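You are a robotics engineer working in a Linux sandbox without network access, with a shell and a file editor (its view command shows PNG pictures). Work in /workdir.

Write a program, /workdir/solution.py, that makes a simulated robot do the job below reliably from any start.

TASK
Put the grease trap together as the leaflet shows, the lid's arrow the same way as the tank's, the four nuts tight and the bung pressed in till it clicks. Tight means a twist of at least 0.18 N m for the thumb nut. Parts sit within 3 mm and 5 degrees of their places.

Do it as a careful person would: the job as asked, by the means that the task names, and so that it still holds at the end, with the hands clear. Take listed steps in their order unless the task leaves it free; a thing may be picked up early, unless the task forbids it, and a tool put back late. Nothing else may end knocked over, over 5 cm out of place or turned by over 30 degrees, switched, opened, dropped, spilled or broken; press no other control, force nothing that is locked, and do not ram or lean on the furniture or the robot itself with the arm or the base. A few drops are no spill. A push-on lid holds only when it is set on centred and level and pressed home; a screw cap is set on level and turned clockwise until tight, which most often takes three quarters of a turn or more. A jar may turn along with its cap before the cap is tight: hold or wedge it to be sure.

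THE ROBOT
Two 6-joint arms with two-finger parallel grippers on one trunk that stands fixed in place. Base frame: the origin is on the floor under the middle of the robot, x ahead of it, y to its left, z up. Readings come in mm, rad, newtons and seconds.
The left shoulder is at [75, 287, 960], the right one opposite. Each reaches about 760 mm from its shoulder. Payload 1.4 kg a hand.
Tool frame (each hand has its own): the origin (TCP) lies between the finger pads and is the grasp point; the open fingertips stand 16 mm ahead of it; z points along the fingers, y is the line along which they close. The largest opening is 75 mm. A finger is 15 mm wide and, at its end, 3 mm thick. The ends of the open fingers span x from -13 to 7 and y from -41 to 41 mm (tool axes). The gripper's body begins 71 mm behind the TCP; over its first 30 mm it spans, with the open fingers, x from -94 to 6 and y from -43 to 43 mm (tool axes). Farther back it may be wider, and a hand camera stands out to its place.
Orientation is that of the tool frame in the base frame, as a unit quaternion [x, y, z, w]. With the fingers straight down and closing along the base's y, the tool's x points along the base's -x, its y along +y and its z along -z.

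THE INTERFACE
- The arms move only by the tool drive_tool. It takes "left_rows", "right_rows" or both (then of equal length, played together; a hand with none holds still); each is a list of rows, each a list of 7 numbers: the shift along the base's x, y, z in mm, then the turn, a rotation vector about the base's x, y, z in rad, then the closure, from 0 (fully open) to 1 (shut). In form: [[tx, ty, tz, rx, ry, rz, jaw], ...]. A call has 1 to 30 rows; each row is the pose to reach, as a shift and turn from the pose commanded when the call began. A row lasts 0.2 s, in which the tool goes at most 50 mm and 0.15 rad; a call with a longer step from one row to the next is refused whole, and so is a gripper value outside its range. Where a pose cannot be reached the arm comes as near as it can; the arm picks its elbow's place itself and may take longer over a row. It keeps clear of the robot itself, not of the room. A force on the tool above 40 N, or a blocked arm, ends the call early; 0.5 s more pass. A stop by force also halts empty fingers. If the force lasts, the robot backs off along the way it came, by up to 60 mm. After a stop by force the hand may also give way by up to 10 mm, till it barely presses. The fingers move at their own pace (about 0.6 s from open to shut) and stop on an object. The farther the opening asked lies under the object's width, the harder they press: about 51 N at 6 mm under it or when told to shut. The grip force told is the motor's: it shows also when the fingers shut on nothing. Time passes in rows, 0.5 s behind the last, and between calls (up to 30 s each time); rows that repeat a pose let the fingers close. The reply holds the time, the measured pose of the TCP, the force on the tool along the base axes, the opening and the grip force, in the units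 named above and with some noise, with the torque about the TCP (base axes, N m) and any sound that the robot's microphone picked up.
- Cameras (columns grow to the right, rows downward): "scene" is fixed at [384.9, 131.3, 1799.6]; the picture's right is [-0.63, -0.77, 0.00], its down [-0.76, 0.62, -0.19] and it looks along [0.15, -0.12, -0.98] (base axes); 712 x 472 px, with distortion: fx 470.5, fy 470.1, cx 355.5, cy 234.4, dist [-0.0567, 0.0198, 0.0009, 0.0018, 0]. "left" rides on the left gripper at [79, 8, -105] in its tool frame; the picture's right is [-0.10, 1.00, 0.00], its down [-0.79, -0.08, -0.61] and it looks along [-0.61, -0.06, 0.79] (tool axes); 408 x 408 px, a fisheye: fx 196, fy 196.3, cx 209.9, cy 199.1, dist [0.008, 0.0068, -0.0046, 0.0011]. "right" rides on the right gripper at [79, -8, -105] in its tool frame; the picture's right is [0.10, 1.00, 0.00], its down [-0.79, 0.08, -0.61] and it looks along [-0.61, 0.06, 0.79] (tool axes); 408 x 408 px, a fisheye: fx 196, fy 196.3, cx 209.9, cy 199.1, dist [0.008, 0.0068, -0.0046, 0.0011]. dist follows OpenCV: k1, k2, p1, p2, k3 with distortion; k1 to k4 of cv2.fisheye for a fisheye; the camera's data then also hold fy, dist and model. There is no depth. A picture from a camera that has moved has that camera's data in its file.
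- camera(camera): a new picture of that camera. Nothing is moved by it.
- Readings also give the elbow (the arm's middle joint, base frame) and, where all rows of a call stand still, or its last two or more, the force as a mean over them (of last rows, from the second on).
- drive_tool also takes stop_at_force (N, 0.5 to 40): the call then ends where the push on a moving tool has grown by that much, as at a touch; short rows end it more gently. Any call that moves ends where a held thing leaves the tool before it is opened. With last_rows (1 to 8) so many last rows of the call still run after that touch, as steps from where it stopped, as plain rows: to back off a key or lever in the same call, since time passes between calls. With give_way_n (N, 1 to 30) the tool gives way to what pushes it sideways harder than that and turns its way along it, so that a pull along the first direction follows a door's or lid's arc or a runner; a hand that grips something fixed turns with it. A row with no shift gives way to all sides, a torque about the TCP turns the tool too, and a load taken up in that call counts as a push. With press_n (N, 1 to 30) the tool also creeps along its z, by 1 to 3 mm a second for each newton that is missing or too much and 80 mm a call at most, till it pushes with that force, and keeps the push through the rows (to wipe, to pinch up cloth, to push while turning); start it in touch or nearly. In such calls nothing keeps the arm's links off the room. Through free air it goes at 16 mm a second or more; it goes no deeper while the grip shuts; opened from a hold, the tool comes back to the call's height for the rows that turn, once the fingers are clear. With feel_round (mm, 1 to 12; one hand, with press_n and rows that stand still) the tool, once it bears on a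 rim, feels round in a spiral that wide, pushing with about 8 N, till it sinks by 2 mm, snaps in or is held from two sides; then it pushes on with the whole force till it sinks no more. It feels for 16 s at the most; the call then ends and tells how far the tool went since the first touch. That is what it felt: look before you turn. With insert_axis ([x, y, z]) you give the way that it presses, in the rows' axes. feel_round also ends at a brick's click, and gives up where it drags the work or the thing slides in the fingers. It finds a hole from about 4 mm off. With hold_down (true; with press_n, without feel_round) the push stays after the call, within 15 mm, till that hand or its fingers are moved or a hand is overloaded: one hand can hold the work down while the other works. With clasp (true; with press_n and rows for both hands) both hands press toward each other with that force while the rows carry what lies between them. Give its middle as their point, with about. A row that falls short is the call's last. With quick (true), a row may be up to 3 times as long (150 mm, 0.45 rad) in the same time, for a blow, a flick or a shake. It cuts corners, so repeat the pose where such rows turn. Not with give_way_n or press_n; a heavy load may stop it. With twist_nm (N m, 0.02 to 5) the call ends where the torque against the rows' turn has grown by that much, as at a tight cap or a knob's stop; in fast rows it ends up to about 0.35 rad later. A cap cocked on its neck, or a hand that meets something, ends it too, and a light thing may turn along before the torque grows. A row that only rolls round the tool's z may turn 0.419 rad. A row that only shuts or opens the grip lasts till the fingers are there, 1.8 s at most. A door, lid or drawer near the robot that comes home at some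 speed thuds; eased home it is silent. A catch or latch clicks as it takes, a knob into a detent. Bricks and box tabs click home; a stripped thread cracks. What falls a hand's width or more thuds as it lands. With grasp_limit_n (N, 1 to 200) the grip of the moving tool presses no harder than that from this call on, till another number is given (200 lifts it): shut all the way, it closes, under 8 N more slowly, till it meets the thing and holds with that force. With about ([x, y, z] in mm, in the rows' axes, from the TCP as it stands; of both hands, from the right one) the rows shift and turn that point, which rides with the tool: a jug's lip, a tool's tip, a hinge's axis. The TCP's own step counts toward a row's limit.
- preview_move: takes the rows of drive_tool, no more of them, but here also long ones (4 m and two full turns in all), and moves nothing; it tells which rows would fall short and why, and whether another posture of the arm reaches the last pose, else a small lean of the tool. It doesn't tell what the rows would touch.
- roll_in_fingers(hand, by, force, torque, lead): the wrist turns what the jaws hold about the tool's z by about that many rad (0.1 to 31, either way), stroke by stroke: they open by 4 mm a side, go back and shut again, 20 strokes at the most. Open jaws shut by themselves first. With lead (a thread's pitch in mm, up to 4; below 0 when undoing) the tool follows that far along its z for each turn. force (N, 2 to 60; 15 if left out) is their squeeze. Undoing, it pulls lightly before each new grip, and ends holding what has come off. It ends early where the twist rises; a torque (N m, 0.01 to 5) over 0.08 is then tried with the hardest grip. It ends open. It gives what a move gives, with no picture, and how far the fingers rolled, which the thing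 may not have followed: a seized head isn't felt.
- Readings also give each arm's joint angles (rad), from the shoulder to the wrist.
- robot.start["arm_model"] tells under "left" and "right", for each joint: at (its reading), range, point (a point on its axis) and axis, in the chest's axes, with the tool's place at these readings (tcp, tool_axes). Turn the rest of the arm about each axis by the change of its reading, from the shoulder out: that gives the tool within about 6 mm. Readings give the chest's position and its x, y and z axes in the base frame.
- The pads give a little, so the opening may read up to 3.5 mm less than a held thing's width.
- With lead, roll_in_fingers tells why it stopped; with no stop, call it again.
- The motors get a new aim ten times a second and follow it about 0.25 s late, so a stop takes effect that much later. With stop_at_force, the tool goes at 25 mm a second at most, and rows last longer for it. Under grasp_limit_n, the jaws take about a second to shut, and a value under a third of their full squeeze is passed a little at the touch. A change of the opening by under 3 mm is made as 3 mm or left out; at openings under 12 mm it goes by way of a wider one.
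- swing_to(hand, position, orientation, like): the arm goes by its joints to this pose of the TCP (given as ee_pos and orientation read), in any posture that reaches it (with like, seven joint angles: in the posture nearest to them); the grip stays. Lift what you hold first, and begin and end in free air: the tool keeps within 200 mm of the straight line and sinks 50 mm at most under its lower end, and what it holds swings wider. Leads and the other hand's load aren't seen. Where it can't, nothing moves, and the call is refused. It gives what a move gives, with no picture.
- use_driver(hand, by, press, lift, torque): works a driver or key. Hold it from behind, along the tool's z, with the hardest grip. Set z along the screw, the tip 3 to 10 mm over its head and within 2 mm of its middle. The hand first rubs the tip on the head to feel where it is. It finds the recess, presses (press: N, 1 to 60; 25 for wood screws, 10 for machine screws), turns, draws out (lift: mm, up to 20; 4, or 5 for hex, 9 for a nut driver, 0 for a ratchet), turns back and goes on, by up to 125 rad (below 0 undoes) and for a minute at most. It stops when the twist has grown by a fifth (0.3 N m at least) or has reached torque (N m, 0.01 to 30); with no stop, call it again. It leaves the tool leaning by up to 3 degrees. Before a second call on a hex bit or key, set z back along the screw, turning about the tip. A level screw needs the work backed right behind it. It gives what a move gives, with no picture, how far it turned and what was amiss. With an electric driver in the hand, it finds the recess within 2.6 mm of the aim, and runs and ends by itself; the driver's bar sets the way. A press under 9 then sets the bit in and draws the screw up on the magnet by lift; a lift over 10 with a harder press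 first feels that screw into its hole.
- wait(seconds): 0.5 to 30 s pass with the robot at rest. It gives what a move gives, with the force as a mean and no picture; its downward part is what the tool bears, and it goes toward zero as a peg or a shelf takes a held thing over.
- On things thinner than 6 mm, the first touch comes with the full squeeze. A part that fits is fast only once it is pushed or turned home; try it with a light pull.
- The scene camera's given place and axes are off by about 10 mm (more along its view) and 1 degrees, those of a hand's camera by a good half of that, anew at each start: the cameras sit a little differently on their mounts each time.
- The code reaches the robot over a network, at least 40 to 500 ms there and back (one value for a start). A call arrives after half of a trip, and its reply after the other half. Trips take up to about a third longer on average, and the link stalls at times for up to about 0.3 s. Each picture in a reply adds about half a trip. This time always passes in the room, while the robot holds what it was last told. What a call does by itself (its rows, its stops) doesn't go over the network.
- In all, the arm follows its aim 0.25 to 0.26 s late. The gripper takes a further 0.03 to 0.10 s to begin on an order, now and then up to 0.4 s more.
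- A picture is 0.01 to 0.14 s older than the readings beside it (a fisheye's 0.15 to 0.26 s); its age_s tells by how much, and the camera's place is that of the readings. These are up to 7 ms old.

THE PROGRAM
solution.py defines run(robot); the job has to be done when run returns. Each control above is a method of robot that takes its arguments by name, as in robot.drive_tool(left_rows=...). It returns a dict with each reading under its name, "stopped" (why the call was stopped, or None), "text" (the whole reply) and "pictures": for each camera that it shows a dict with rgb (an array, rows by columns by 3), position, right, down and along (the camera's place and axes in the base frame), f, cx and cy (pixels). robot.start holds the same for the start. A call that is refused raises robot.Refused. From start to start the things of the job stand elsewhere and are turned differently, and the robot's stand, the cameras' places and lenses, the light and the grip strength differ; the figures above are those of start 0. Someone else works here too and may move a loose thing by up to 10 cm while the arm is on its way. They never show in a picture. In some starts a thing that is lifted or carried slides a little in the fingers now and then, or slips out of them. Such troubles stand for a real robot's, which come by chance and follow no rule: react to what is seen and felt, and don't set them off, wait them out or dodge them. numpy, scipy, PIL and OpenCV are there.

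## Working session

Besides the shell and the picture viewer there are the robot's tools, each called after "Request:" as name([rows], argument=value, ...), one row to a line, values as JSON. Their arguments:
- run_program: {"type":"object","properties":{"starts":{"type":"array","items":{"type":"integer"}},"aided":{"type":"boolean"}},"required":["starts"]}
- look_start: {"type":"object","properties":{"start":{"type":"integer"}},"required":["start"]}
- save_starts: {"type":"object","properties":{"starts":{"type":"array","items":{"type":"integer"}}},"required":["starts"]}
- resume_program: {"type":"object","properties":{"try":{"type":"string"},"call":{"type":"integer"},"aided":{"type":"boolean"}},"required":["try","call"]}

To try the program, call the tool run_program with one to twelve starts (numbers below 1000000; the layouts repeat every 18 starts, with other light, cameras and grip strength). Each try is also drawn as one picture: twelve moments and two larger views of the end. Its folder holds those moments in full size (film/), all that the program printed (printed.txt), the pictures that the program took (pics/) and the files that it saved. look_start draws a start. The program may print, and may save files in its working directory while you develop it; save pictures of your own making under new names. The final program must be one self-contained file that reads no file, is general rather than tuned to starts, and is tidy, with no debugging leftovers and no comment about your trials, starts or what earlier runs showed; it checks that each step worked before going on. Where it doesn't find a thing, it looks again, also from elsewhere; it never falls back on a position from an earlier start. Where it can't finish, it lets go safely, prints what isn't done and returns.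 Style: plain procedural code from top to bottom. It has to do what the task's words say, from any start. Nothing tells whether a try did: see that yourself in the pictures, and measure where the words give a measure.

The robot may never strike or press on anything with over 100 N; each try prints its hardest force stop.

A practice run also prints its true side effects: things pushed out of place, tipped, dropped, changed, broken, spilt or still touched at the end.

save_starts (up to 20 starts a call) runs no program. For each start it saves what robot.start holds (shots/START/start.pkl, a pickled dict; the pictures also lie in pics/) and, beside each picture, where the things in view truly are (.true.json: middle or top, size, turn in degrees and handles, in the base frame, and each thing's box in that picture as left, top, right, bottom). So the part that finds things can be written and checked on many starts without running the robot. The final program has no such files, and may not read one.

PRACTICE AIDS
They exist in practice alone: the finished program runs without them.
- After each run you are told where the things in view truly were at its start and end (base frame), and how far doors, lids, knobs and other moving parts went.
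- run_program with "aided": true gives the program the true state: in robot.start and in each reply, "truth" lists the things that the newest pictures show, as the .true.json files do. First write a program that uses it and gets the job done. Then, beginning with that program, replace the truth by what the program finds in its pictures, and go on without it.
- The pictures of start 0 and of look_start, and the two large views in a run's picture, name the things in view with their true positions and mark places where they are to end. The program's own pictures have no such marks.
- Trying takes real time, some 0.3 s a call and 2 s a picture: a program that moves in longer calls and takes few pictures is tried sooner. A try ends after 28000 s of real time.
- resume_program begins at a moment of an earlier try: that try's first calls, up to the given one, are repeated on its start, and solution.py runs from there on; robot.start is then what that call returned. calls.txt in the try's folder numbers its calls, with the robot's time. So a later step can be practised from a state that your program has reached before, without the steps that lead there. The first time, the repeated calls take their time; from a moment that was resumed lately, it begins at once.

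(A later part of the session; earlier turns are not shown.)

```bash
cd /workdir; cat src/c_vision.py src/d_things.py
```

```text
# ---------------------------------------------------------------- edges in pictures

def camera_pose(picture):
    u, _, v = np.linalg.svd(np.column_stack([picture["right"], picture["down"], picture["along"]]))
    return pose(picture["position"], u @ v)


def project(picture, X):
    """Pixels of points given in the camera's frame."""
    k = picture["dist"]
    if picture.get("model") == "fisheye":
        r = np.hypot(X[..., 0], X[..., 1]) + 1e-9
        t = np.arctan2(r, X[..., 2])
        s = t * np.polyval([k[3], k[2], k[1], k[0], 1], t * t) / r
        x, y = X[..., 0] * s, X[..., 1] * s
    else:
        a, b = X[..., 0] / X[..., 2], X[..., 1] / X[..., 2]
        r2 = a * a + b * b
        s = np.polyval([k[4], k[1], k[0], 1], r2)
        x = a * s + 2 * k[2] * a * b + k[3] * (r2 + 2 * a * a)
        y = b * s + k[2] * (r2 + 2 * b * b) + 2 * k[3] * a * b
    return np.stack([picture["cx"] + picture["f"] * x, picture["cy"] + picture["fy"] * y], -1)


def hidden(points, solids, margin):
    """Which points (camera frame) lie behind one of the solids, grown by the margin."""
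    if not solids or not len(points):
        return np.zeros(len(points), bool)
    planes = np.vstack(solids)
    first = np.cumsum([0] + [len(s) for s in solids[:-1]])
    slope = points @ planes[:, :3].T + 1e-9
    t = (margin - planes[:, 3]) / slope
    enter = np.maximum.reduceat(np.where(slope < 0, t, 0), first, axis=1)
    leave = np.minimum.reduceat(np.where(slope > 0, t, 1), first, axis=1)
    return (enter < leave).any(1)


def in_picture(picture, X, uv, border=6):
    height, width = picture["rgb"].shape[:2]
    inside = (uv > border).all(-1) & (uv < (width - border, height - border)).all(-1)
    if picture.get("model") == "fisheye":
        return inside & (np.hypot(uv[..., 0] - picture["cx"], uv[..., 1] - picture["cy"]) < 1.09 * picture["f"])
    return inside & (X[..., 2] > 0)


def visible_samples(picture, part, M, blockers, spacing=3.):
    """The samples of a shape at pose M (camera frame) that should show, about `spacing` pixels apart."""
    seen = placed(M, part)
    e = seen["edges"]
    X, kind = e[:, :3], e[:, 15]
    sight, scale = -unit(X), picture["f"] / np.linalg.norm(X, axis=1)
    face1, face2 = (sight * e[:, 6:9]).sum(1), (sight * e[:, 9:12]).sum(1)
    contour = np.where(kind == PRINTED, face1 > .08, face1 * face2 < 0)
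    crease = (kind == SHARP) & (np.minimum(face1 * e[:, 12], face2 * e[:, 13]) * scale > 2.5)
    uv = project(picture, X)
    step = (project(picture, X + .1 * e[:, 3:6]) - uv) * 10
    pixels = np.linalg.norm(step, axis=1) * e[:, 14]
    ids = np.flatnonzero((contour | crease) & in_picture(picture, X, uv))
    ids = ids[np.diff(np.floor(np.cumsum(pixels[ids]) / spacing), prepend=0) > 0]
    ids = ids[~hidden(X[ids], seen["solids"], -.25)]
    ids = ids[~hidden(X[ids], blockers, 0)]
    normal = unit(step[ids]) @ [[0, 1], [-1, 0]]
    outward = np.where(kind[ids, None] == PRINTED, 0, e[ids, 6:9]) + e[ids, 9:12]
    normal *= np.sign(((project(picture, X[ids] + .1 * outward) - uv[ids]) * normal).sum(1) + 1e-12)[:, None]
    jacobian = np.stack([((project(picture, apply(M @ nudge(d), part["edges"][ids, :3])) - uv[ids]) * normal).sum(1)
                         for d in np.eye(6) * 1e-4], 1) * 1e4
    return {"ids": ids, "uv": uv[ids], "normal": normal, "jacobian": jacobian,
            "colour": e[ids, 16:19] * contour[ids, None], "weight": np.where(contour[ids], 1, .6)}


def edge_peaks(picture, samples, reach):
    """Offsets (pixels) and strengths of the edges that cross each sample's normal."""
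    if "float" not in picture:
        picture["float"] = picture["rgb"].astype(np.float32)
    r = np.arange(-reach - 3, reach + 3.01, .5)
    normal = samples["normal"][:, None]
    line = samples["uv"][:, None] + r[:, None] * normal
    profile = 0
    for k in (-1.6, -.55, .55, 1.6):
        at = (line + k * normal @ [[0, 1], [-1, 0]]).astype(np.float32)
        profile = profile + cv2.remap(picture["float"], at, None, cv2.INTER_LINEAR, borderMode=cv2.BORDER_REPLICATE) / 4
    slope = gaussian_filter1d(profile, 1.3, axis=1, order=1) * 2
    signed = np.maximum(-(slope * samples["colour"][:, None]).sum(2), 0)
    e = np.where(samples["colour"].any(1)[:, None], signed, np.linalg.norm(slope, axis=2))
    before, here, after = e[:, 5:-7], e[:, 6:-6], e[:, 7:-5]
    peak = (here > before) & (here >= after)
    offset = r[6:-6] + np.where(peak, .25 * (after - before) / (2 * here - before - after + 1e-6), 0)
    strongest = cv2.dilate(e, np.ones((1, 17), np.uint8))[:, 6:-6]
    strength = peak * here ** 2 / (here ** 2 + 5. ** 2) * np.sqrt(here / (strongest + 1e-6))
    order = np.argsort(-strength, axis=1)[:, :3 + reach // 2]
    return np.take_along_axis(offset, order, 1), np.take_along_axis(strength, order, 1)


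def edge_odds(offset, strength, shift, blur, reach):
    """How much likelier than clutter each peak is for a sample that lies `shift` along its normal."""
    clutter = (strength.sum(-1, keepdims=True) + 1) / (2 * reach + 6)
    return strength * np.exp(-.5 * ((offset - shift) / blur) ** 2) / (2.5 * blur * clutter)


def search_edges(picture, samples, mean, cov):
    """Tries many nudges around the expected one and gives the best few that differ."""
    J = samples["jacobian"]
    spread = np.sqrt(np.quantile(((J @ cov) * J).sum(1), .97))
    reach = int(np.clip(3.5 * spread + 3, 5, 60))
    offset, strength = edge_peaks(picture, samples, reach)
    grid = np.arange(-reach, reach + .01, .5)
    prior, metric, worth = np.linalg.inv(cov), J.T @ J / len(J), min(.3, 60 / len(J))
    tries = mean + np.vstack([np.zeros(6), RANDOM.multivariate_normal(np.zeros(6), 1.5 * cov, 3000)])
    blur = max(spread / 4, 1.2)
    for level in range(12):
        odds = edge_odds(offset[:, None], strength[:, None], grid[None, :, None], blur, reach).sum(2)
        table = np.pad(np.log(.4 + odds) * samples["weight"][:, None], ((0, 0), (1, 1)), constant_values=-.5)
        cells = np.clip(np.rint(2 * (tries @ J.T + reach)).astype(int) + 1, 0, len(grid) + 1)
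        score = worth * table[np.arange(len(J)), cells].sum(1) - .5 * (((tries - mean) @ prior) * (tries - mean)).sum(1)
        order, best = np.argsort(-score)[:600], []
        while len(order) and len(best) < 12:
            best.append(tries[order[0]])
            apart = tries[order] - best[-1]
            order = order[((apart @ metric) * apart).sum(1) > (1.2 * blur) ** 2]
        if blur <= 1.2 and level >= 2:
            break
        local = np.linalg.inv(prior + metric / (.6 * blur) ** 2)
        steps = RANDOM.multivariate_normal(np.zeros(6), local, 120) * np.linspace(0, 1.3, 120)[:, None]
        tries = (np.array(best)[:, None] + steps).reshape(-1, 6)
        blur = max(blur * .75, 1.2)
    return best[:4]


def refine_edges(picture, part, expected, M, prior, blockers):
    """Settles the pose M on the nearest edges; None if too little of the shape shows."""
    for blurs in ((1.6, 1.3, 1.1, 1.), (.9, .8, .7, .7, .7)):
        samples = visible_samples(picture, part, M, blockers)
        J, step = samples["jacobian"], np.zeros(6)
        if len(J) < 8:
            return None
        offset, strength = edge_peaks(picture, samples, 5)
        worth, away = min(.3, 60 / len(J)), between(expected, M)
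        for blur in blurs:
            odds = edge_odds(offset, strength, (J @ step)[:, None], blur, 5)
            match = odds.sum(1) / (.4 + odds.sum(1))
            target = (odds * offset).sum(1) / (odds.sum(1) + 1e-9)
            weight = match * samples["weight"] * worth / .5 ** 2
            information = (J.T * weight) @ J
            pull = (J.T * weight) @ target
            step = np.linalg.solve(information + prior, pull - prior @ away)
        M = M @ nudge(step)
    away = between(expected, M)
    return {"pose": M, "information": information, "pull": pull - information @ step, "count": len(J),
            "match": np.average(match, weights=samples["weight"]), "samples": samples,
            "residual": target - J @ step, "matches": match,
            "score": worth * np.log(.4 + odds.sum(1)) @ samples["weight"] - .5 * away @ prior @ away}


def fit_shape(picture, part, expected, cov, blockers):
    """Finds a shape near its expected pose (camera frame); cov is that of a nudge in its own axes."""
    samples = visible_samples(picture, part, expected, blockers, 4.)
    if len(samples["ids"]) < 8:
        return None
    prior = np.linalg.inv(cov)
    fits = [refine_edges(picture, part, expected, expected @ nudge(v), prior, blockers)
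            for v in search_edges(picture, samples, np.zeros(6), cov)]
    return max(filter(None, fits), key=lambda fit: fit["score"], default=None)


# ---------------------------------------------------------------- the things of the job
# Each frame has its origin in the middle of the thing's underside; the arrows of tank and lid are +x.

FLANGE_TOP, STUD_TOP, RIB_TOP, TANK_FLOOR, SPIGOT_TOP, LID_THICKNESS = 114, 132, 109, 18, 38, 6
STUDS = [(-108, 74), (108, 74), (108, -74), (-108, -74)]
SLOT_X = {"screen": -35, "baffle": 10, "weir": 55}
PLATE_HEIGHT = {"screen": 90, "baffle": 92, "weir": 72}
RACK_X = {"screen": 290, "baffle": 190, "weir": 240}
STRAINER_X, SPIGOT_X, BUNG_HOLE_X, BUNG_PLUG, THREAD_PITCH = -73, 84, 80, 6.2, 1
NUTS = ["nut 1", "nut 2", "nut 3", "nut 4"]
FACING_FRONT = rot_x(90 * DEG)
LID_LABEL = mark(rectangle(-60.2, 60.2, -60.2, -29.9), LID_THICKNESS, YELLOW)

SHAPES = {
    "trunk": prism(rectangle(-110, 185, -455, 455), 815, 880),  # the plate under the arms, well grown
    "board": joined(mark(rectangle(-359.5, 359.5, -139.3, 139.3, 8), 0),
                    shape(solids=[block(rectangle(-360, 360, -140, 140), -12, 0), block(circle(13, 115, -105, 12), 0, 4)]),
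                    shape(solids=[block(rectangle(x - 8, x + 8, 4, 128), 0, 17) for x in RACK_X.values()])),
    "tank": joined(
        mark(rectangle(-122, 122, -86, 86, 8), FLANGE_TOP),
        rim(rectangle(-107, 107, -62, 62), TANK_FLOOR, FLANGE_TOP, 15),
        walls(107, 62, 122, 86, FLANGE_TOP - 3, FLANGE_TOP),
        walls(107, 62, 109.5, 64.5, 14, FLANGE_TOP - 2),
        shape([outline_edges(rectangle(-109.2, 109.2, -64, 64), 13, FLANGE_TOP - 3, top=False)],
              [block(rectangle(-108, 108, -63, 63), 14, TANK_FLOOR)]),
        placed(pose((0, -65.2, 0), FACING_FRONT), mark(rectangle(-60, 60, 58.9, 88.6), 0, YELLOW)),
        placed(pose((0, 0, 84), rot_y(-90 * DEG)), prism(circle(19.8), 109.5, 132)),
        placed(pose((0, 0, 40), rot_y(90 * DEG)), prism(circle(19.3), 109.5, 132.3, DARK)),
        shape(solids=[block(rectangle(x - 5, x + 5, y - 5, y + 5), TANK_FLOOR, RIB_TOP)
                      for x in SLOT_X.values() for y in (-57, 57)]),
        prism(circle(10.3, SPIGOT_X), TANK_FLOOR, SPIGOT_TOP, bottom=False),
        *[prism(circle(2.8, x, y, 16), FLANGE_TOP, STUD_TOP) for x, y in STUDS]),
    "screen": plate(PLATE_HEIGHT["screen"]),
    "baffle": plate(PLATE_HEIGHT["baffle"], BLUE),
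    "weir": plate(PLATE_HEIGHT["weir"], YELLOW),
    "strainer": joined(shape([outline_edges(rectangle(-57.6, 57.6, -28.6, 28.6), 0, 78, rim=2.5)]),
                       rim(rectangle(-55.2, 55.2, -26, 26), 0, 78, 2.5),
                       shape(solids=[block(rectangle(-57.6, 57.6, -28.6, 28.6), 0, 78)]),
                       prism(rectangle(-5.8, 5.8, -25.5, 25.5), 78, 91.5, bottom=False)),
    "pipe": joined(prism(circle(13.9), 0, 80), rim(circle(10.9), 0, 80, 3)),
    "lid": joined(prism(rectangle(-121.8, 121.8, -85.8, 85.8, 8), 0, LID_THICKNESS),
                  prism(rectangle(-38.5, 38.5, -7.3, 7.3), LID_THICKNESS, 31.6),
                  LID_LABEL,
                  rim(circle(11.3, BUNG_HOLE_X), 0, LID_THICKNESS),
                  *[rim(circle(3.5, x, y, 12), 0, LID_THICKNESS) for x, y in STUDS]),
    "bung": joined(prism(circle(9.1), .5, BUNG_PLUG, ORANGE, top=False, upright=False),
                   prism(circle(14.4), BUNG_PLUG, 10.5, ORANGE), prism(circle(8.5), 10.5, 24, bottom=False)),
    **{nut: joined(prism(circle(13.35), 6, 18, RED), mark(circle(2.9, sides=12), 18, DARK),
                   shape(solids=[block(circle(7, sides=12), 0, 6)])) for nut in NUTS},
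}

# Where the parts board keeps each part.  This only tells where to look first.
BOARD_PLACE = {"tank": pose((0, 42, 0)), "strainer": pose((215, -75, 0)), "pipe": pose((325, -75, 0)),
               "lid": pose((-262, 0, 0), rot_z(90 * DEG)), "bung": pose((115, -105, 1)),
               **{name: pose((x, 66, 0)) for name, x in RACK_X.items()},
               **{nut: pose((-125 + 60 * k, -105, 0)) for k, nut in enumerate(NUTS)}}
# Free places on the board, to set a part down for a new grip.
SPARE_PLACE = {**BOARD_PLACE, "pipe": pose((275, -75, 0)), "bung": pose((65, -100, 0))}
# The places in the tank's frame, as the leaflet shows them.
GOAL = {"strainer": pose((STRAINER_X, 0, TANK_FLOOR), rot_z(90 * DEG)), "pipe": pose((SPIGOT_X, 0, TANK_FLOOR)),
        "lid": pose((0, 0, FLANGE_TOP)), **{name: pose((x, 0, TANK_FLOOR)) for name, x in SLOT_X.items()}}
WEIGHT = {"screen": 1.1, "baffle": .8, "weir": .8, "strainer": 1., "pipe": .3, "lid": 3., "bung": .1,
          **{nut: .1 for nut in NUTS}}  # newtons


def kit_shape(places):
    return joined(SHAPES["board"], *[placed(M, SHAPES[name]) for name, M in places.items()])


# ---------------------------------------------------------------- the arms

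HANDS = ("left", "right")
SIDE = {"left": 1, "right": -1}
JOINT_LOW = np.array([-2.583, -1.535, .035, -1.535, .035, -2.059])
JOINT_HIGH = np.array([3.019, 2.059, 3.054, 1.535, 3.106, 2.059])
STIFFNESS = np.array([80, 80, 80, 10, 10, 10.])  # N m per rad
FRICTION = np.array([5, 15, 14, 9, 8, 8.]) / 1000  # how far a joint trails its command
JERK = np.array([1.2, 2.5, 3.5, 4, 2.5, 2]) / 1000  # by how much a joint misses a small step
JOINT_SETS = np.array(list(np.ndindex(*[2] * 6)))[1:]
UPPER_ARM, FOREARM, ELBOW_KINK = 264, np.hypot(245, 60), np.arctan2(60, 245)
FLIP = np.diag([-1., 1, -1])
FULL_OPENING = 75
# A finger, from tip to root: z, outer face, and z, x, y of its slanted far edge; y counts from the pad.
FINGER = np.array([(14.8, 3., 14.8, -2.3, -.4), (6.8, 4.2, 6.8, -11.7, -.1), (-1.2, 5.5, -1.2, -19.7, .3),
                   (-13.2, 7.8, -11.2, -27.8, .7), (-25.2, 12.7, -21.2, -35.9, 1.1),
                   (-37.2, 17.5, -31.2, -44.2, 1.5), (-49.2, 22.2, -41.2, -52.9, 2.)])
FINGER_FRONT = 7.4


def shoulder(hand):
    return np.array([60, 300 * SIDE[hand], 960.])


def arm_chain(hand, q):
    """The tool's pose, and a point on and the direction of each joint's axis."""
    s = SIDE[hand]
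    R0 = rot_z(-s * q[0])
    R1 = R0 @ rot_y(q[1])
    R2 = R1 @ rot_y(q[2] - np.pi / 2)
    R3 = R2 @ rot_y(q[3] - np.pi / 2)
    R4 = R3 @ rot_x(s * (q[4] - np.pi / 2))
    R5 = R4 @ rot_z(s * q[5])
    points = np.cumsum([shoulder(hand), R0 @ (20, 0, 0), R1 @ (0, 0, UPPER_ARM), R2 @ (245, 0, 60),
                        R3 @ (0, 0, -74), np.zeros(3)], axis=0)
    axes = np.array([-s * UP, R0[:, 1], R0[:, 1], R0[:, 1], s * R3[:, 0], s * R4[:, 2]])
    return pose(points[5] + R5 @ (-44, 0, -166.3), R5 @ FLIP), points, axes


def arm_jacobian(hand, q, point=None):
    """Shift of a point (the TCP if none) and turn of the tool for each joint's turn, in base axes."""
    tool, points, axes = arm_chain(hand, q)
    return np.hstack([np.cross(axes, (tool[:3, 3] if point is None else point) - points), axes]).T


def arm_joints(hand, tool, least_bend=0.):
    """The joint angles for a tool pose, and how far the arm must stretch (516 at the most)."""
    s = SIDE[hand]
    wrist = apply(tool, (-44, 0, -166.3)) - shoulder(hand)
    bearing = heading(wrist)
    M = rot_z(-bearing) @ tool[:3, :3] @ FLIP
    pitch = np.arctan2(M[0, 2], M[2, 2])
    x, z = np.hypot(wrist[0], wrist[1]) - 20 + 74 * np.sin(pitch), wrist[2] + 74 * np.cos(pitch)
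    stretch = np.hypot(x, z)
    cosine = (stretch ** 2 - UPPER_ARM ** 2 - FOREARM ** 2) / (2 * UPPER_ARM * FOREARM)
    bend = np.arccos(np.clip(cosine, -1, np.cos(least_bend)))
    lift = np.arctan2(x, z) - np.arctan2(FOREARM * np.sin(bend), UPPER_ARM + FOREARM * np.cos(bend))
    return np.array([-s * bearing, lift, bend + ELBOW_KINK, pitch + np.pi - lift - bend - ELBOW_KINK,
                     np.pi / 2 - s * np.arcsin(np.clip(M[1, 2], -1, 1)), s * np.arctan2(M[1, 0], M[1, 1])]), stretch


def own_weight_torque(hand, q):
    tool, points, axes = arm_chain(hand, q)
    middles = np.vstack([points[0], (points[1:4] + points[2:5]) / 2, points[5], apply(tool, (-44, 0, -90))])
    weights = np.array([0, 14.4, 9.8, 4.6, 3.9, 7.8]) / 1000
    levers = np.triu(np.ones((6, 6))) * weights @ middles - points * np.cumsum(weights[::-1])[::-1, None]
    return (np.cross(levers, -UP) * axes).sum(1)


def tool_axes(bearing, tilt):
    """Fingers tilted from straight down toward the bearing, closing level, with the camera behind."""
    return rot_z(bearing) @ rot_y(-tilt) @ FLIP


def finger_outline(opening):
    """The fingers' edges as the hand's camera sees them."""
    edges, front = [], np.array([1., 0, 0])
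    for s in (1, -1):
        out = np.array([0, s, 0.])
        outer = np.c_[np.full(7, FINGER_FRONT), s * (opening / 2 + FINGER[:, 1]), FINGER[:, 0]]
        far = np.c_[FINGER[:, 3], s * (opening / 2 + FINGER[:, 4]), FINGER[:, 2]]
        tip = np.array([FINGER_FRONT, far[0, 1], far[0, 2]])
        edges += [edge(a, b, front, out, 9, 9, PRINTED, ANY) for a, b in zip([tip, *outer], outer)]
        edges += [edge(a, b, -out, -front, 9, 9, PRINTED, ANY) for a, b in zip([tip, *far[:-2]], far)]
    return shape(edges)


def gripper_solids(opening):
    """What hides things from the hand's own camera, a little grown."""
    solids = [block(rectangle(-100, 11, -50, 50), -200, -62), block(rectangle(-100, 11, -62, 62), -75, -56)]
    sections = [(17, 4.5, -4), (-13, 9.5, -32), (-56, 27, -72)]
    for s in (1, -1):
        for pair in zip(sections, sections[1:]):
            solids.append(hull([(x, s * (opening / 2 + y), z) for z, thick, far in pair
                                for x in (far, 9) for y in (-1, thick)]))
    return solids


def arm_solids(hand, q):
    """What an arm hides from the scene camera, well grown."""
    tool, points, _ = arm_chain(hand, q)
    spine = [*points[1:5], apply(tool, (-20, 0, -40)), apply(tool, (70, 0, -120))]
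    cube = 55 * (2 * np.array(list(np.ndindex(2, 2, 2))) - 1)
    return [hull(np.vstack([a + cube, b + cube])) for a, b in zip(spine, spine[1:])]


def spread_points(corners, step):
    """Points about `step` apart on all lines between the given corners."""
    corners = np.array(corners, float)
    return np.vstack([np.linspace(a, b, int(np.linalg.norm(b - a) / step) + 2)
                      for k, a in enumerate(corners) for b in corners[:k]])


def finger_points():
    points = []
    for z in np.r_[16:-47:-3.5, -53:-72:-9]:
        far = np.interp(-z, np.r_[-FINGER[:4, 2], 46], np.r_[FINGER[:4, 3], -92])
        thick = np.interp(-z, -FINGER[:, 0], FINGER[:, 1])
        points += [(x, y, z) for x in np.linspace(far, FINGER_FRONT, 5 + int(-far / 30)) for y in (0, thick)]
    return np.array(points)


def body_points():
    """Points on the gripper's body, its motors, the camera and the camera's rod."""
    ring = circle(1, sides=10)
    camera = [(90 + 16 * np.cos(a), y, -127 + 16 * np.sin(a)) for a in np.arange(4) * 90 * DEG for y in (-20, -7, 7, 20)]
    return np.vstack([spread_points([(x, y, z) for x in (-94, 6) for y in (-43, 43)], 9) for z in (-71, -101)]
                     + [np.c_[ring * r + (-44, 0), np.full(10, z)] for r, z in ((31, -125), (40, -150), (45, -185))]
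                     + [camera, np.linspace((-15, 0, -126), (75, 0, -126), 12)])


FINGER_POINTS, BODY_POINTS = finger_points(), body_points()
```

```bash
cd /workdir; cat src/e_filter.py src/f_motion.py
```

```text
# ---------------------------------------------------------------- what is known, and how well

class S:
    """The state of the run."""


ARM_SIGMA = {"base": np.array([13, 13, 10, .015, .015, .015]), "offset": np.full(6, .05), "gain": np.full(6, .008),
             "sag": np.array([.01, 3, 4, 8, 8, .01]) / 1000, "backlash": np.full(6, .001), "give": np.full(6, .03),
             "play": np.array([1.3, 1.2, 1.3, 2, 2.5, 2.5]) / 1000, "tool": np.array([1, 1, 2, .008, .008, .001]),
             "mount": np.array([4, 4, 6.5, .008, .008, .008])}
MIDDLE_JOINTS = np.array([0, .6, 1.3, .7, 1.57, 0])
SLOTS = {key: slice(6 * k, 6 * k + 6) for k, key in enumerate(
    [(hand, what) for hand in HANDS for what in ARM_SIGMA] + ["scene", *SHAPES])}
GOOD_MATCH = .7
ON_SUPPORT = (2, 2, .3, .2 * DEG, .2 * DEG, 1 * DEG)


class Trouble(Exception):
    """A step did not work; the text says what went wrong."""


def reset_slot(key, sigma):
    k = SLOTS[key]
    S.x[k], S.cov[k, :], S.cov[:, k] = 0, 0, 0
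    S.cov[k, k] = np.diag(np.square(sigma))


def take_reply(reply):
    """Notes the readings; the play of a joint that has moved is less well known."""
    S.reply = reply
    for hand in HANDS:
        read = pose(reply[hand + "_ee_pos"], Rotation.from_quat(reply[hand + "_orientation"]).as_matrix())
        q = np.array(reply[hand + "_joint angles"])[[0, 1, 3, 4, 5, 6]]
        tool = arm_chain(hand, q)[0]
        trust = np.array([8, 8, 8, 1200, 1200, 1200.])
        gap = np.r_[read[:3, 3] - tool[:3, 3], turn_vector(read[:3, :3] @ tool[:3, :3].T)] * trust
        J = arm_jacobian(hand, q) * trust[:, None]
        q = q + np.linalg.solve(J.T @ J + 1000. ** 2 * np.eye(6), J.T @ gap)
        k, keep = SLOTS[hand, "play"], np.exp(-np.maximum(abs(q - S.q.get(hand, q)) - .001, 0) / .1)
        S.x[k] *= keep
        S.cov[k, :] *= keep[:, None]
        S.cov[:, k] *= keep
        S.cov[k, k] += np.diag((1 - keep ** 2) * ARM_SIGMA["play"] ** 2)
        S.q[hand], S.opening[hand] = q, reply[hand + "_opening"]
        S.read[hand] = read
        S.aim.setdefault(hand, read)
        S.lag[hand] = trailing(hand)


def held_by(hand):
    return next((name for name, parent in S.parent.items() if parent == hand), None)


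def load_torque(hand, q):
    """Joint torques (N m) from the weight of what the hand carries."""
    name = held_by(hand)
    if name is None:
        return np.zeros(6)
    middle = apply(arm_chain(hand, q)[0], local_pose(name)[:3, 3])
    return -WEIGHT[name] / 1000 * arm_jacobian(hand, q, middle)[2]


def trailing(hand):
    """How far each joint trails its command, beyond what the load explains."""
    return arm_joints(hand, S.aim[hand])[0] - S.q[hand] + load_torque(hand, S.q[hand]) / STIFFNESS


def joint_error(hand, q, x, lag):
    """How far the true joint angles lie from the readings q, while the joints trail their commands by the lag."""
    offset, gain, sag, backlash, give, play = (x[SLOTS[hand, k]] for k in list(ARM_SIGMA)[1:7])
    torque = own_weight_torque(hand, q) + load_torque(hand, q)
    return offset + gain * (q - MIDDLE_JOINTS) + sag * torque + backlash * np.tanh(lag / .003) + give * lag + play


def base_error(hand, x):
    return pose(shoulder(hand)) @ nudge(x[SLOTS[hand, "base"]]) @ pose(-shoulder(hand))


def true_joints(hand, tool):
    """The true joint angles and the arm's stretch for a true pose of the tool."""
    tool = inverse(base_error(hand, S.x)) @ tool @ inverse(nudge(S.x[SLOTS[hand, "tool"]]))
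    return arm_joints(hand, tool, .26)


def local_pose(name, x=None):
    return S.base[name] @ nudge((S.x if x is None else x)[SLOTS[name]])


def where(name, x=None):
    """The true pose, in the base frame, of a thing or of a hand's tool."""
    x = S.x if x is None else x
    if name in HANDS:
        q = S.q[name] + joint_error(name, S.q[name], x, S.lag[name])
        return base_error(name, x) @ arm_chain(name, q)[0] @ nudge(x[SLOTS[name, "tool"]])
    parent = S.parent[name]
    return local_pose(name, x) if parent is None else where(parent, x) @ local_pose(name, x)


def camera_at(camera, x=None):
    x = S.x if x is None else x
    if camera == "scene":
        return S.base["scene"] @ nudge(x[SLOTS["scene"]])
    return where(camera, x) @ S.base[camera] @ nudge(x[SLOTS[camera, "mount"]])


def put(name, parent, world_pose, sigma=ON_SUPPORT):
    """Notes that a thing now stands on, or is held by, the parent."""
    base = world_pose if parent is None else inverse(where(parent)) @ world_pose
    S.parent[name], S.base[name] = parent, base
    reset_slot(name, sigma)


def loosen(name, sigma, frame=np.eye(4)):
    """Allows that a thing has shifted since it was last seen; sigma is meant in the given frame of the thing."""
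    R = frame[:3, :3]
    A = np.block([[R, np.cross(frame[:3, 3], R.T).T], [np.zeros((3, 3)), R]]) * sigma
    S.cov[SLOTS[name], SLOTS[name]] += A @ A.T


def linearise(camera, name, x):
    """The pose of a thing in a camera's frame, and how it changes with the state."""
    keys, link = ["scene"] if camera == "scene" else [(camera, what) for what in ARM_SIGMA], name
    while link is not None:
        keys += [(link, what) for what in ARM_SIGMA] if link in HANDS else [link]
        link = S.parent.get(link)
    seen = inverse(camera_at(camera, x)) @ where(name, x)
    H = np.zeros((6, len(x)))
    for i in {i for key in keys for i in range(SLOTS[key].start, SLOTS[key].stop)}:
        shifted = x.copy()
        shifted[i] += 1e-5
        H[:, i] = between(seen, inverse(camera_at(camera, shifted)) @ where(name, shifted)) / 1e-5
    return seen, H


def absorb(camera, name, fit, seen, H, doubt=1):
    """Kalman update by one fit, which is never trusted beyond a small floor."""
    floor = np.diag(np.square([.25, .25, .25, .002, .002, .002])) * doubt ** 2
    soften = np.linalg.inv(np.eye(6) + fit["information"] @ floor)
    information, pull = soften @ fit["information"], soften @ fit["pull"]
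    x = S.x
    for again in (True, False):
        gain = S.cov @ H.T @ np.linalg.inv(np.eye(6) + information @ H @ S.cov @ H.T)
        away = between(seen, fit["pose"])
        x = S.x + gain @ (information @ (away + H @ (x - S.x)) + pull)
        if not again or np.linalg.norm(away[3:]) < .02:
            break
        seen, H = linearise(camera, name, x)
    S.x, S.cov = x, S.cov - gain @ information @ H @ S.cov
    S.cov = (S.cov + S.cov.T) / 2


# ---------------------------------------------------------------- looking

def snapshot(camera):
    """A picture; if a hand's camera has crept on since the last readings, another one after a pause."""
    for _ in range(3):
        picture = {**S.robot.camera(camera=camera)["pictures"][camera], "camera": camera}
        if camera == "scene":
            break
        mount = inverse(S.read[camera]) @ camera_pose(picture)
        crept = np.linalg.norm(between(S.mount[camera], mount) * (1, 1, 1, 200, 200, 200))
        S.mount[camera] = S.mount[camera] @ nudge(between(S.mount[camera], mount) * (.3 if crept < 2.5 else .05))
        if crept < 1.6:
            break
        log("crept", float(crept))  #dev
        take_reply(S.robot.wait(seconds=.5))
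    return picture


def blockers(camera, skip):
    """The solids, in the camera's frame, of the hand and of all things but the skipped ones."""
    eye = camera_at(camera)
    solids = [planes @ inverse(where(name)) @ eye for name in S.parent if name not in (*skip, "trunk")
              for planes in SHAPES[name]["solids"]]
    if camera == "scene":
        solids += [planes @ eye for hand in HANDS for planes in arm_solids(hand, S.q[hand])]
    elif camera not in skip:
        solids += [planes @ inverse(where(camera)) @ eye for planes in gripper_solids(S.opening[camera])]
    return solids


def try_fit(picture, name, part=None, skip=()):
    """Fits a thing where it is expected, without yet believing the result."""
    camera = picture["camera"]
    seen, H = linearise(camera, name, S.x)
    cov = H @ S.cov @ H.T + np.diag(np.square([.3, .3, .3, .002, .002, .002]))
    fit = fit_shape(picture, part or SHAPES[name], seen, cov, blockers(camera, (name, *skip)))
    return fit, seen, H


def see(picture, name, part=None, skip=(), least=.55, doubt=1):
    """Updates the state from a thing in a picture.  True if it is there, None if it could not show."""
    fit, seen, H = try_fit(picture, name, part, skip)
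    if fit is None:
        return None
    if fit["match"] < least:
        return False
    absorb(picture["camera"], name, fit, seen, H, doubt)
    return True


def see_again(picture, name, **how):
    """Like see, but if a thing fits poorly, allows for more play in the arm and tries again."""
    found = see(picture, name, least=GOOD_MATCH, **how)
    if found is False:
        if picture["camera"] in HANDS:
            k = SLOTS[picture["camera"], "play"]
            S.cov[k, k] += np.diag(np.square(3 * ARM_SIGMA["play"]))
        found = see(picture, name, least=.6, **how)
    return found


def see_kit(picture):
    """Gets a camera's bearings, roughly from the board and all on it as one shape, then from the board's edges."""
    to_board = inverse(where("board"))
    places = {name: to_board @ where(name) for name in BOARD_PLACE if S.parent[name] not in HANDS}
    see_again(picture, "board", part=kit_shape(places), skip=["board", *places], doubt=3)
    see(picture, "board", least=GOOD_MATCH)


def see_fingers(picture):
    hand = picture["camera"]
    return see(picture, hand, finger_outline(S.opening[hand]), skip=SHAPES)


def look(hand, *names):
    """Takes a picture with a hand's camera and fits the named things; tells which were found."""
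    picture = snapshot(hand)
    found = {name: see_kit(picture) if name == "board" else see_again(picture, name) if name == "tank"
             else see(picture, name) for name in names}
    if held_by(hand) is None and S.opening[hand] > 35 and S.finger_looks[hand] < 6:
        S.finger_looks[hand] += bool(see_fingers(picture))
    S.picture = picture
    return found


# ---------------------------------------------------------------- room for the hand

def solid_table(name):
    solids = SHAPES[name]["solids"]
    corners = SHAPES[name]["edges"][:, :3]
    return (np.vstack(solids), np.cumsum([0] + [len(s) for s in solids[:-1]]),
            corners.min(0) - (40, 40, 60), corners.max(0) + 60)


SOLID_TABLES = {name: solid_table(name) for name in SHAPES}
TABLE_BELOW_BOARD = 12


def obstacles(*skip):
    """The things that stand about, each with the pose that takes the base frame into its own."""
    return {name: inverse(where(name)) for name in S.parent if name not in skip and S.parent[name] not in HANDS}


def distance(points, scene):
    """How near the points come to the things of a scene or to the table; 40 stands for far."""
    nearest = min(40, points[:, 2].min() - S.table)
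    for name, to_own in scene.items():
        planes, first, low, high = SOLID_TABLES[name]
        own = apply(to_own, points)
        own = own[((own > low) & (own < high)).all(1)]
        if len(own):
            depth = np.maximum.reduceat(own @ planes[:, :3].T + planes[:, 3], first, axis=1)
            nearest = min(nearest, depth.min())
    return nearest


def fingers_at(opening):
    one = FINGER_POINTS + (0, opening / 2, 0)
    return np.vstack([one, one * (1, -1, 1)])


def hand_points(hand):
    """Points on the hand and on what it holds, in the tool's frame."""
    name = held_by(hand)
    load = [apply(local_pose(name), SHAPES[name]["edges"][::3, :3])] if name else []
    return np.vstack([fingers_at(S.opening[hand]), BODY_POINTS, *load])


def reach_margin(hand, tool):
    """Positive if the arm reaches the pose with room to spare; roughly in mm."""
    q, stretch = true_joints(hand, tool)
    q = q - S.x[SLOTS[hand, "offset"]]
    wrist = apply(tool, (-44, 0, -166.3)) - shoulder(hand)
    return min(505 - stretch, stretch - 130, 200 * (np.minimum(q - JOINT_LOW, JOINT_HIGH - q).min() - .07),
               np.hypot(wrist[0], wrist[1]) - 130)


def leaned_into_reach(hand, tool):
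    """The pose itself, or else the pose leaned about the TCP as little as the arm needs."""
    across = np.cross(unit((tool[:3, 3] - shoulder(hand)) * (1, 1, 0)), UP)
    for degrees in sorted(np.arange(-60, 61, 1.5), key=abs):
        leaned = pose(tool[:3, 3], nudge(np.r_[0, 0, 0, across * degrees * DEG])[:3, :3] @ tool[:3, :3])
        if reach_margin(hand, leaned) >= -4:
            return leaned
    raise Trouble(f"the {hand} arm does not reach {tool[:3, 3].round()}")


def raised(tool, height):
    return pose(height * UP) @ tool


# ---------------------------------------------------------------- moving

def wanted_joints(hand, tool):
    """The readings that the joints will have when the tool truly is at the pose."""
    q = true_joints(hand, tool)[0]
    return q - joint_error(hand, q - S.x[SLOTS[hand, "offset"]], S.x, 0)


def closure(opening):
    return float(np.clip(1 - opening / FULL_OPENING, 0, 1))


def drive(hand, commands, jaws=None, **options):
    """Sends one row for each commanded set of joint angles, and more where the steps are too long."""
    jaws = [S.jaw[hand]] * len(commands) if jaws is None else jaws
    steps, last, pace = [], arm_joints(hand, S.aim[hand])[0], 3 if options.get("quick") else 1
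    for q, jaw in zip(commands, jaws):
        q = np.clip(q, JOINT_LOW + (.01, .01, .3, .01, .01, .01), JOINT_HIGH - .01)
        gap = between(arm_chain(hand, last)[0], arm_chain(hand, q)[0])
        size = max(np.linalg.norm(gap[:3]) / 44, np.linalg.norm(gap[3:]) / .135, abs(q - last).max() / .25)
        count = int(size / pace) + 1
        steps += [(arm_chain(hand, last + (q - last) * k / count)[0], jaw) for k in range(1, count + 1)]
        last = q
    while steps:
        start, rows = S.aim[hand], []
        while steps and len(rows) < 30 and np.linalg.norm(between(start, steps[0][0])[3:]) < 2.8:
            aim, jaw = steps.pop(0)
            shift, turn = aim[:3, 3] - start[:3, 3], turn_vector(aim[:3, :3] @ start[:3, :3].T)
            rows.append([float(v) for v in (*shift, *turn, jaw)])
        try:
            reply = S.robot.drive_tool(**{hand + "_rows": rows}, **options)
        except S.robot.Refused as refusal:
            raise Trouble(f"a move was refused: {refusal}")
        S.aim[hand], S.jaw[hand] = aim, jaw
        take_reply(reply)
        if reply["stopped"]:
            S.aim[hand] = arm_chain(hand, S.q[hand])[0]
            raise Trouble(f"the {hand} arm was stopped: {reply['stopped']}")


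def lead(hand, q, force=None, at=None):
    """How far the command must lie beyond the joints q to bear the load and push with a force (N)."""
    torque = -load_torque(hand, q)
    if force is not None:
        torque = torque + arm_jacobian(hand, q, at)[:3].T @ force / 1000
    return torque / STIFFNESS


def line(start, end, step):
    """Poses from start (left out) to end, with steps of at most `step` mm at the fingers or the wrist."""
    shift, turn = end[:3, 3] - start[:3, 3], turn_vector(end[:3, :3] @ start[:3, :3].T)
    count = int(max(np.linalg.norm(shift), 300 * np.linalg.norm(turn)) / step) + 1
    return [pose(start[:3, 3] + shift * f, nudge(np.r_[0, 0, 0, turn * f])[:3, :3] @ start[:3, :3])
            for f in np.arange(1, count + 1) / count]


def commands_along(hand, poses, start=None):
    """Joint commands that lead each joint by its friction in the way that it is going."""
    q = S.q[hand] if start is None else start
    drag = np.clip(trailing(hand) / FRICTION, -1, 1) * (start is None)
    commands = []
    for tool in poses:
        q, before = wanted_joints(hand, tool), q
        drag = np.clip(drag + (q - before) / .003, -1, 1)
        commands.append(q + lead(hand, q) + (.9 * FRICTION - S.x[SLOTS[hand, "backlash"]]) * drag)
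    return commands


def move(hand, tool, step=20, opening=None):
    """Goes straight to a pose, easing in at the end."""
    if opening is not None:
        S.jaw[hand] = closure(opening)
    poses = line(where(hand), tool, step)
    if len(poses) > 1:
        poses[-1:] = line(poses[-2], tool, step * .55)
    drive(hand, commands_along(hand, poses))


def miss(hand, tool, point=(0, 0, 0)):
    """How far a point of the tool is from where the pose would have it: level, in height, in angle."""
    now = where(hand)
    gap = apply(tool, point) - apply(now, point)
    return np.hypot(gap[0], gap[1]), abs(gap[2]), np.linalg.norm(between(now, tool)[3:])


def correction(J, gap):
    """The error to be expected, and the joints' turns, if a gap is closed with the joints whose columns J holds."""
    thrift = np.diag(1 / np.array([.02, .012, .012, .03, .03, .03]) ** 2)
    need = np.linalg.solve(J.T @ J + thrift, J.T @ gap)
    return np.sum((J @ need - gap) ** 2) + np.sum((J * JERK) ** 2) + need @ thrift @ need, need


def settle(hand, tool, level=1., height=2., angle=.02, point=(0, 0, 0), tries=4):
    """Corrects the joints, against their friction, till a point of the tool is near enough to its aim."""
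    for _ in range(tries):
        if (np.array(miss(hand, tool, point)) <= (level, height, angle)).all():
            return True
        q, now = S.q[hand], where(hand)
        trust = 1 / np.array([level, level, height, angle, angle, angle])
        gap = np.r_[apply(tool, point) - apply(now, point), turn_vector(tool[:3, :3] @ now[:3, :3].T)] * trust
        J = arm_jacobian(hand, q, apply(now, point)) * trust[:, None]
        need = min((correction(J * used, gap) for used in JOINT_SETS), key=lambda option: option[0])[1]
        way = np.sign(need)
        lag, slack = trailing(hand), S.x[SLOTS[hand, "backlash"]] * (np.tanh(S.lag[hand] / .003) - way)
        drag = np.where(abs(need) > .001, way * np.clip(way * lag, .8 * FRICTION, 2.5 * FRICTION) + slack, .8 * lag)
        drive(hand, [q + need + lead(hand, q) + drag])
    return bool((np.array(miss(hand, tool, point)) <= (level, height, angle)).all())


def arc(hand, start, end, step):
    """Poses from start to end that swing round the arm's base."""
    centre = shoulder(hand) * (1, 1, 0)
    a, b = (heading(M[:3, 3] - centre) for M in (start, end))
    flat = [pose(R=rot_z(-angle)) @ pose(-centre) @ M for angle, M in ((a, start), (b, end))]
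    rolls = [SIDE[hand] * arm_joints(hand, M)[0][5] for M in (start, end)]
    flat = [M @ pose(R=rot_z(roll)) for M, roll in zip(flat, rolls)]
    span = max(np.linalg.norm(end[:3, 3] - start[:3, 3]), 300 * np.linalg.norm(between(start, end)[3:]),
               300 * abs(rolls[1] - rolls[0]))
    count, turn = int(span / step) + 1, between(*flat)[3:]
    return [pose(centre, rot_z(a + f * (b - a)))
            @ pose(flat[0][:3, 3] * (1 - f) + flat[1][:3, 3] * f, flat[0][:3, :3])
            @ nudge(np.r_[0, 0, 0, turn * f]) @ pose(R=rot_z(-rolls[0] * (1 - f) - rolls[1] * f))
            for f in np.arange(1, count + 1) / count]


def way_through(poses, step):
    return [M for a, b in zip(poses, poses[1:]) if np.linalg.norm(between(a, b)) > 1 for M in line(a, b, step)]


def out_from_under(hand, tool, points):
    """The pose shifted outward as far as it takes for the hand's points to rise past the robot's trunk."""
    away = unit((tool[:3, 3] - shoulder(hand)) * (1, 1, 0))
    column = np.vstack([apply(raised(tool, height), points) for height in range(0, 121, 40)])
    shift = next((s for s in range(0, 100, 5) if distance(column + s * away, {"trunk": np.eye(4)}) > 8), 0)
    return pose(shift * away) @ tool


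def travel(hand, tool, opening=None, step=30):
    """Goes to a pose by the lowest way, up, across and down, that leaves room around hand and load."""
    start, scene, points = where(hand), obstacles(), hand_points(hand)
    if opening is not None:
        points = np.vstack([points, fingers_at(opening)])
    first, last = (out_from_under(hand, M, points) for M in (start, tool))
    for rise in range(0, 261, 20):
        top = min(start[2, 3], tool[2, 3]) + rise
        a, b = (raised(M, max(top - M[2, 3], 0)) for M in (first, last))
        across = [leaned_into_reach(hand, M) for M in arc(hand, a, b, step)]
        room = [distance(apply(M, points), scene) for M in across]
        ends = [distance(apply(M, points), scene) - 3 for M in (first, last)]
        gone = [np.array([np.linalg.norm(between(end, M) * (1, 1, 1, 150, 150, 150)) for M in across])
                for end in (a, b)]
        if (room >= np.minimum(28, np.minimum(ends[0] + .4 * gone[0], ends[1] + .4 * gone[1]))).all():
            break
    else:
        raise Trouble(f"no free way for the {hand} hand")
    up, down = way_through([start, first, a], step * .7), way_through([b, last, tool], step * .7)
    poses = [leaned_into_reach(hand, M) for M in up] + across + [leaned_into_reach(hand, M) for M in down]
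    if len(poses) > 1:
        poses[-1:] = line(poses[-2], poses[-1], step * .4)
    jaws = [S.jaw[hand] if opening is None or k < len(up) else closure(opening) for k in range(len(poses))]
    drive(hand, commands_along(hand, poses), jaws)


def set_jaws(hand, opening, force=None):
    """Opens or shuts the fingers where the hand stands."""
    options = {} if force is None else {"grasp_limit_n": force}
    drive(hand, [arm_joints(hand, S.aim[hand])[0]] * 2, [closure(opening)] * 2, **options)
```

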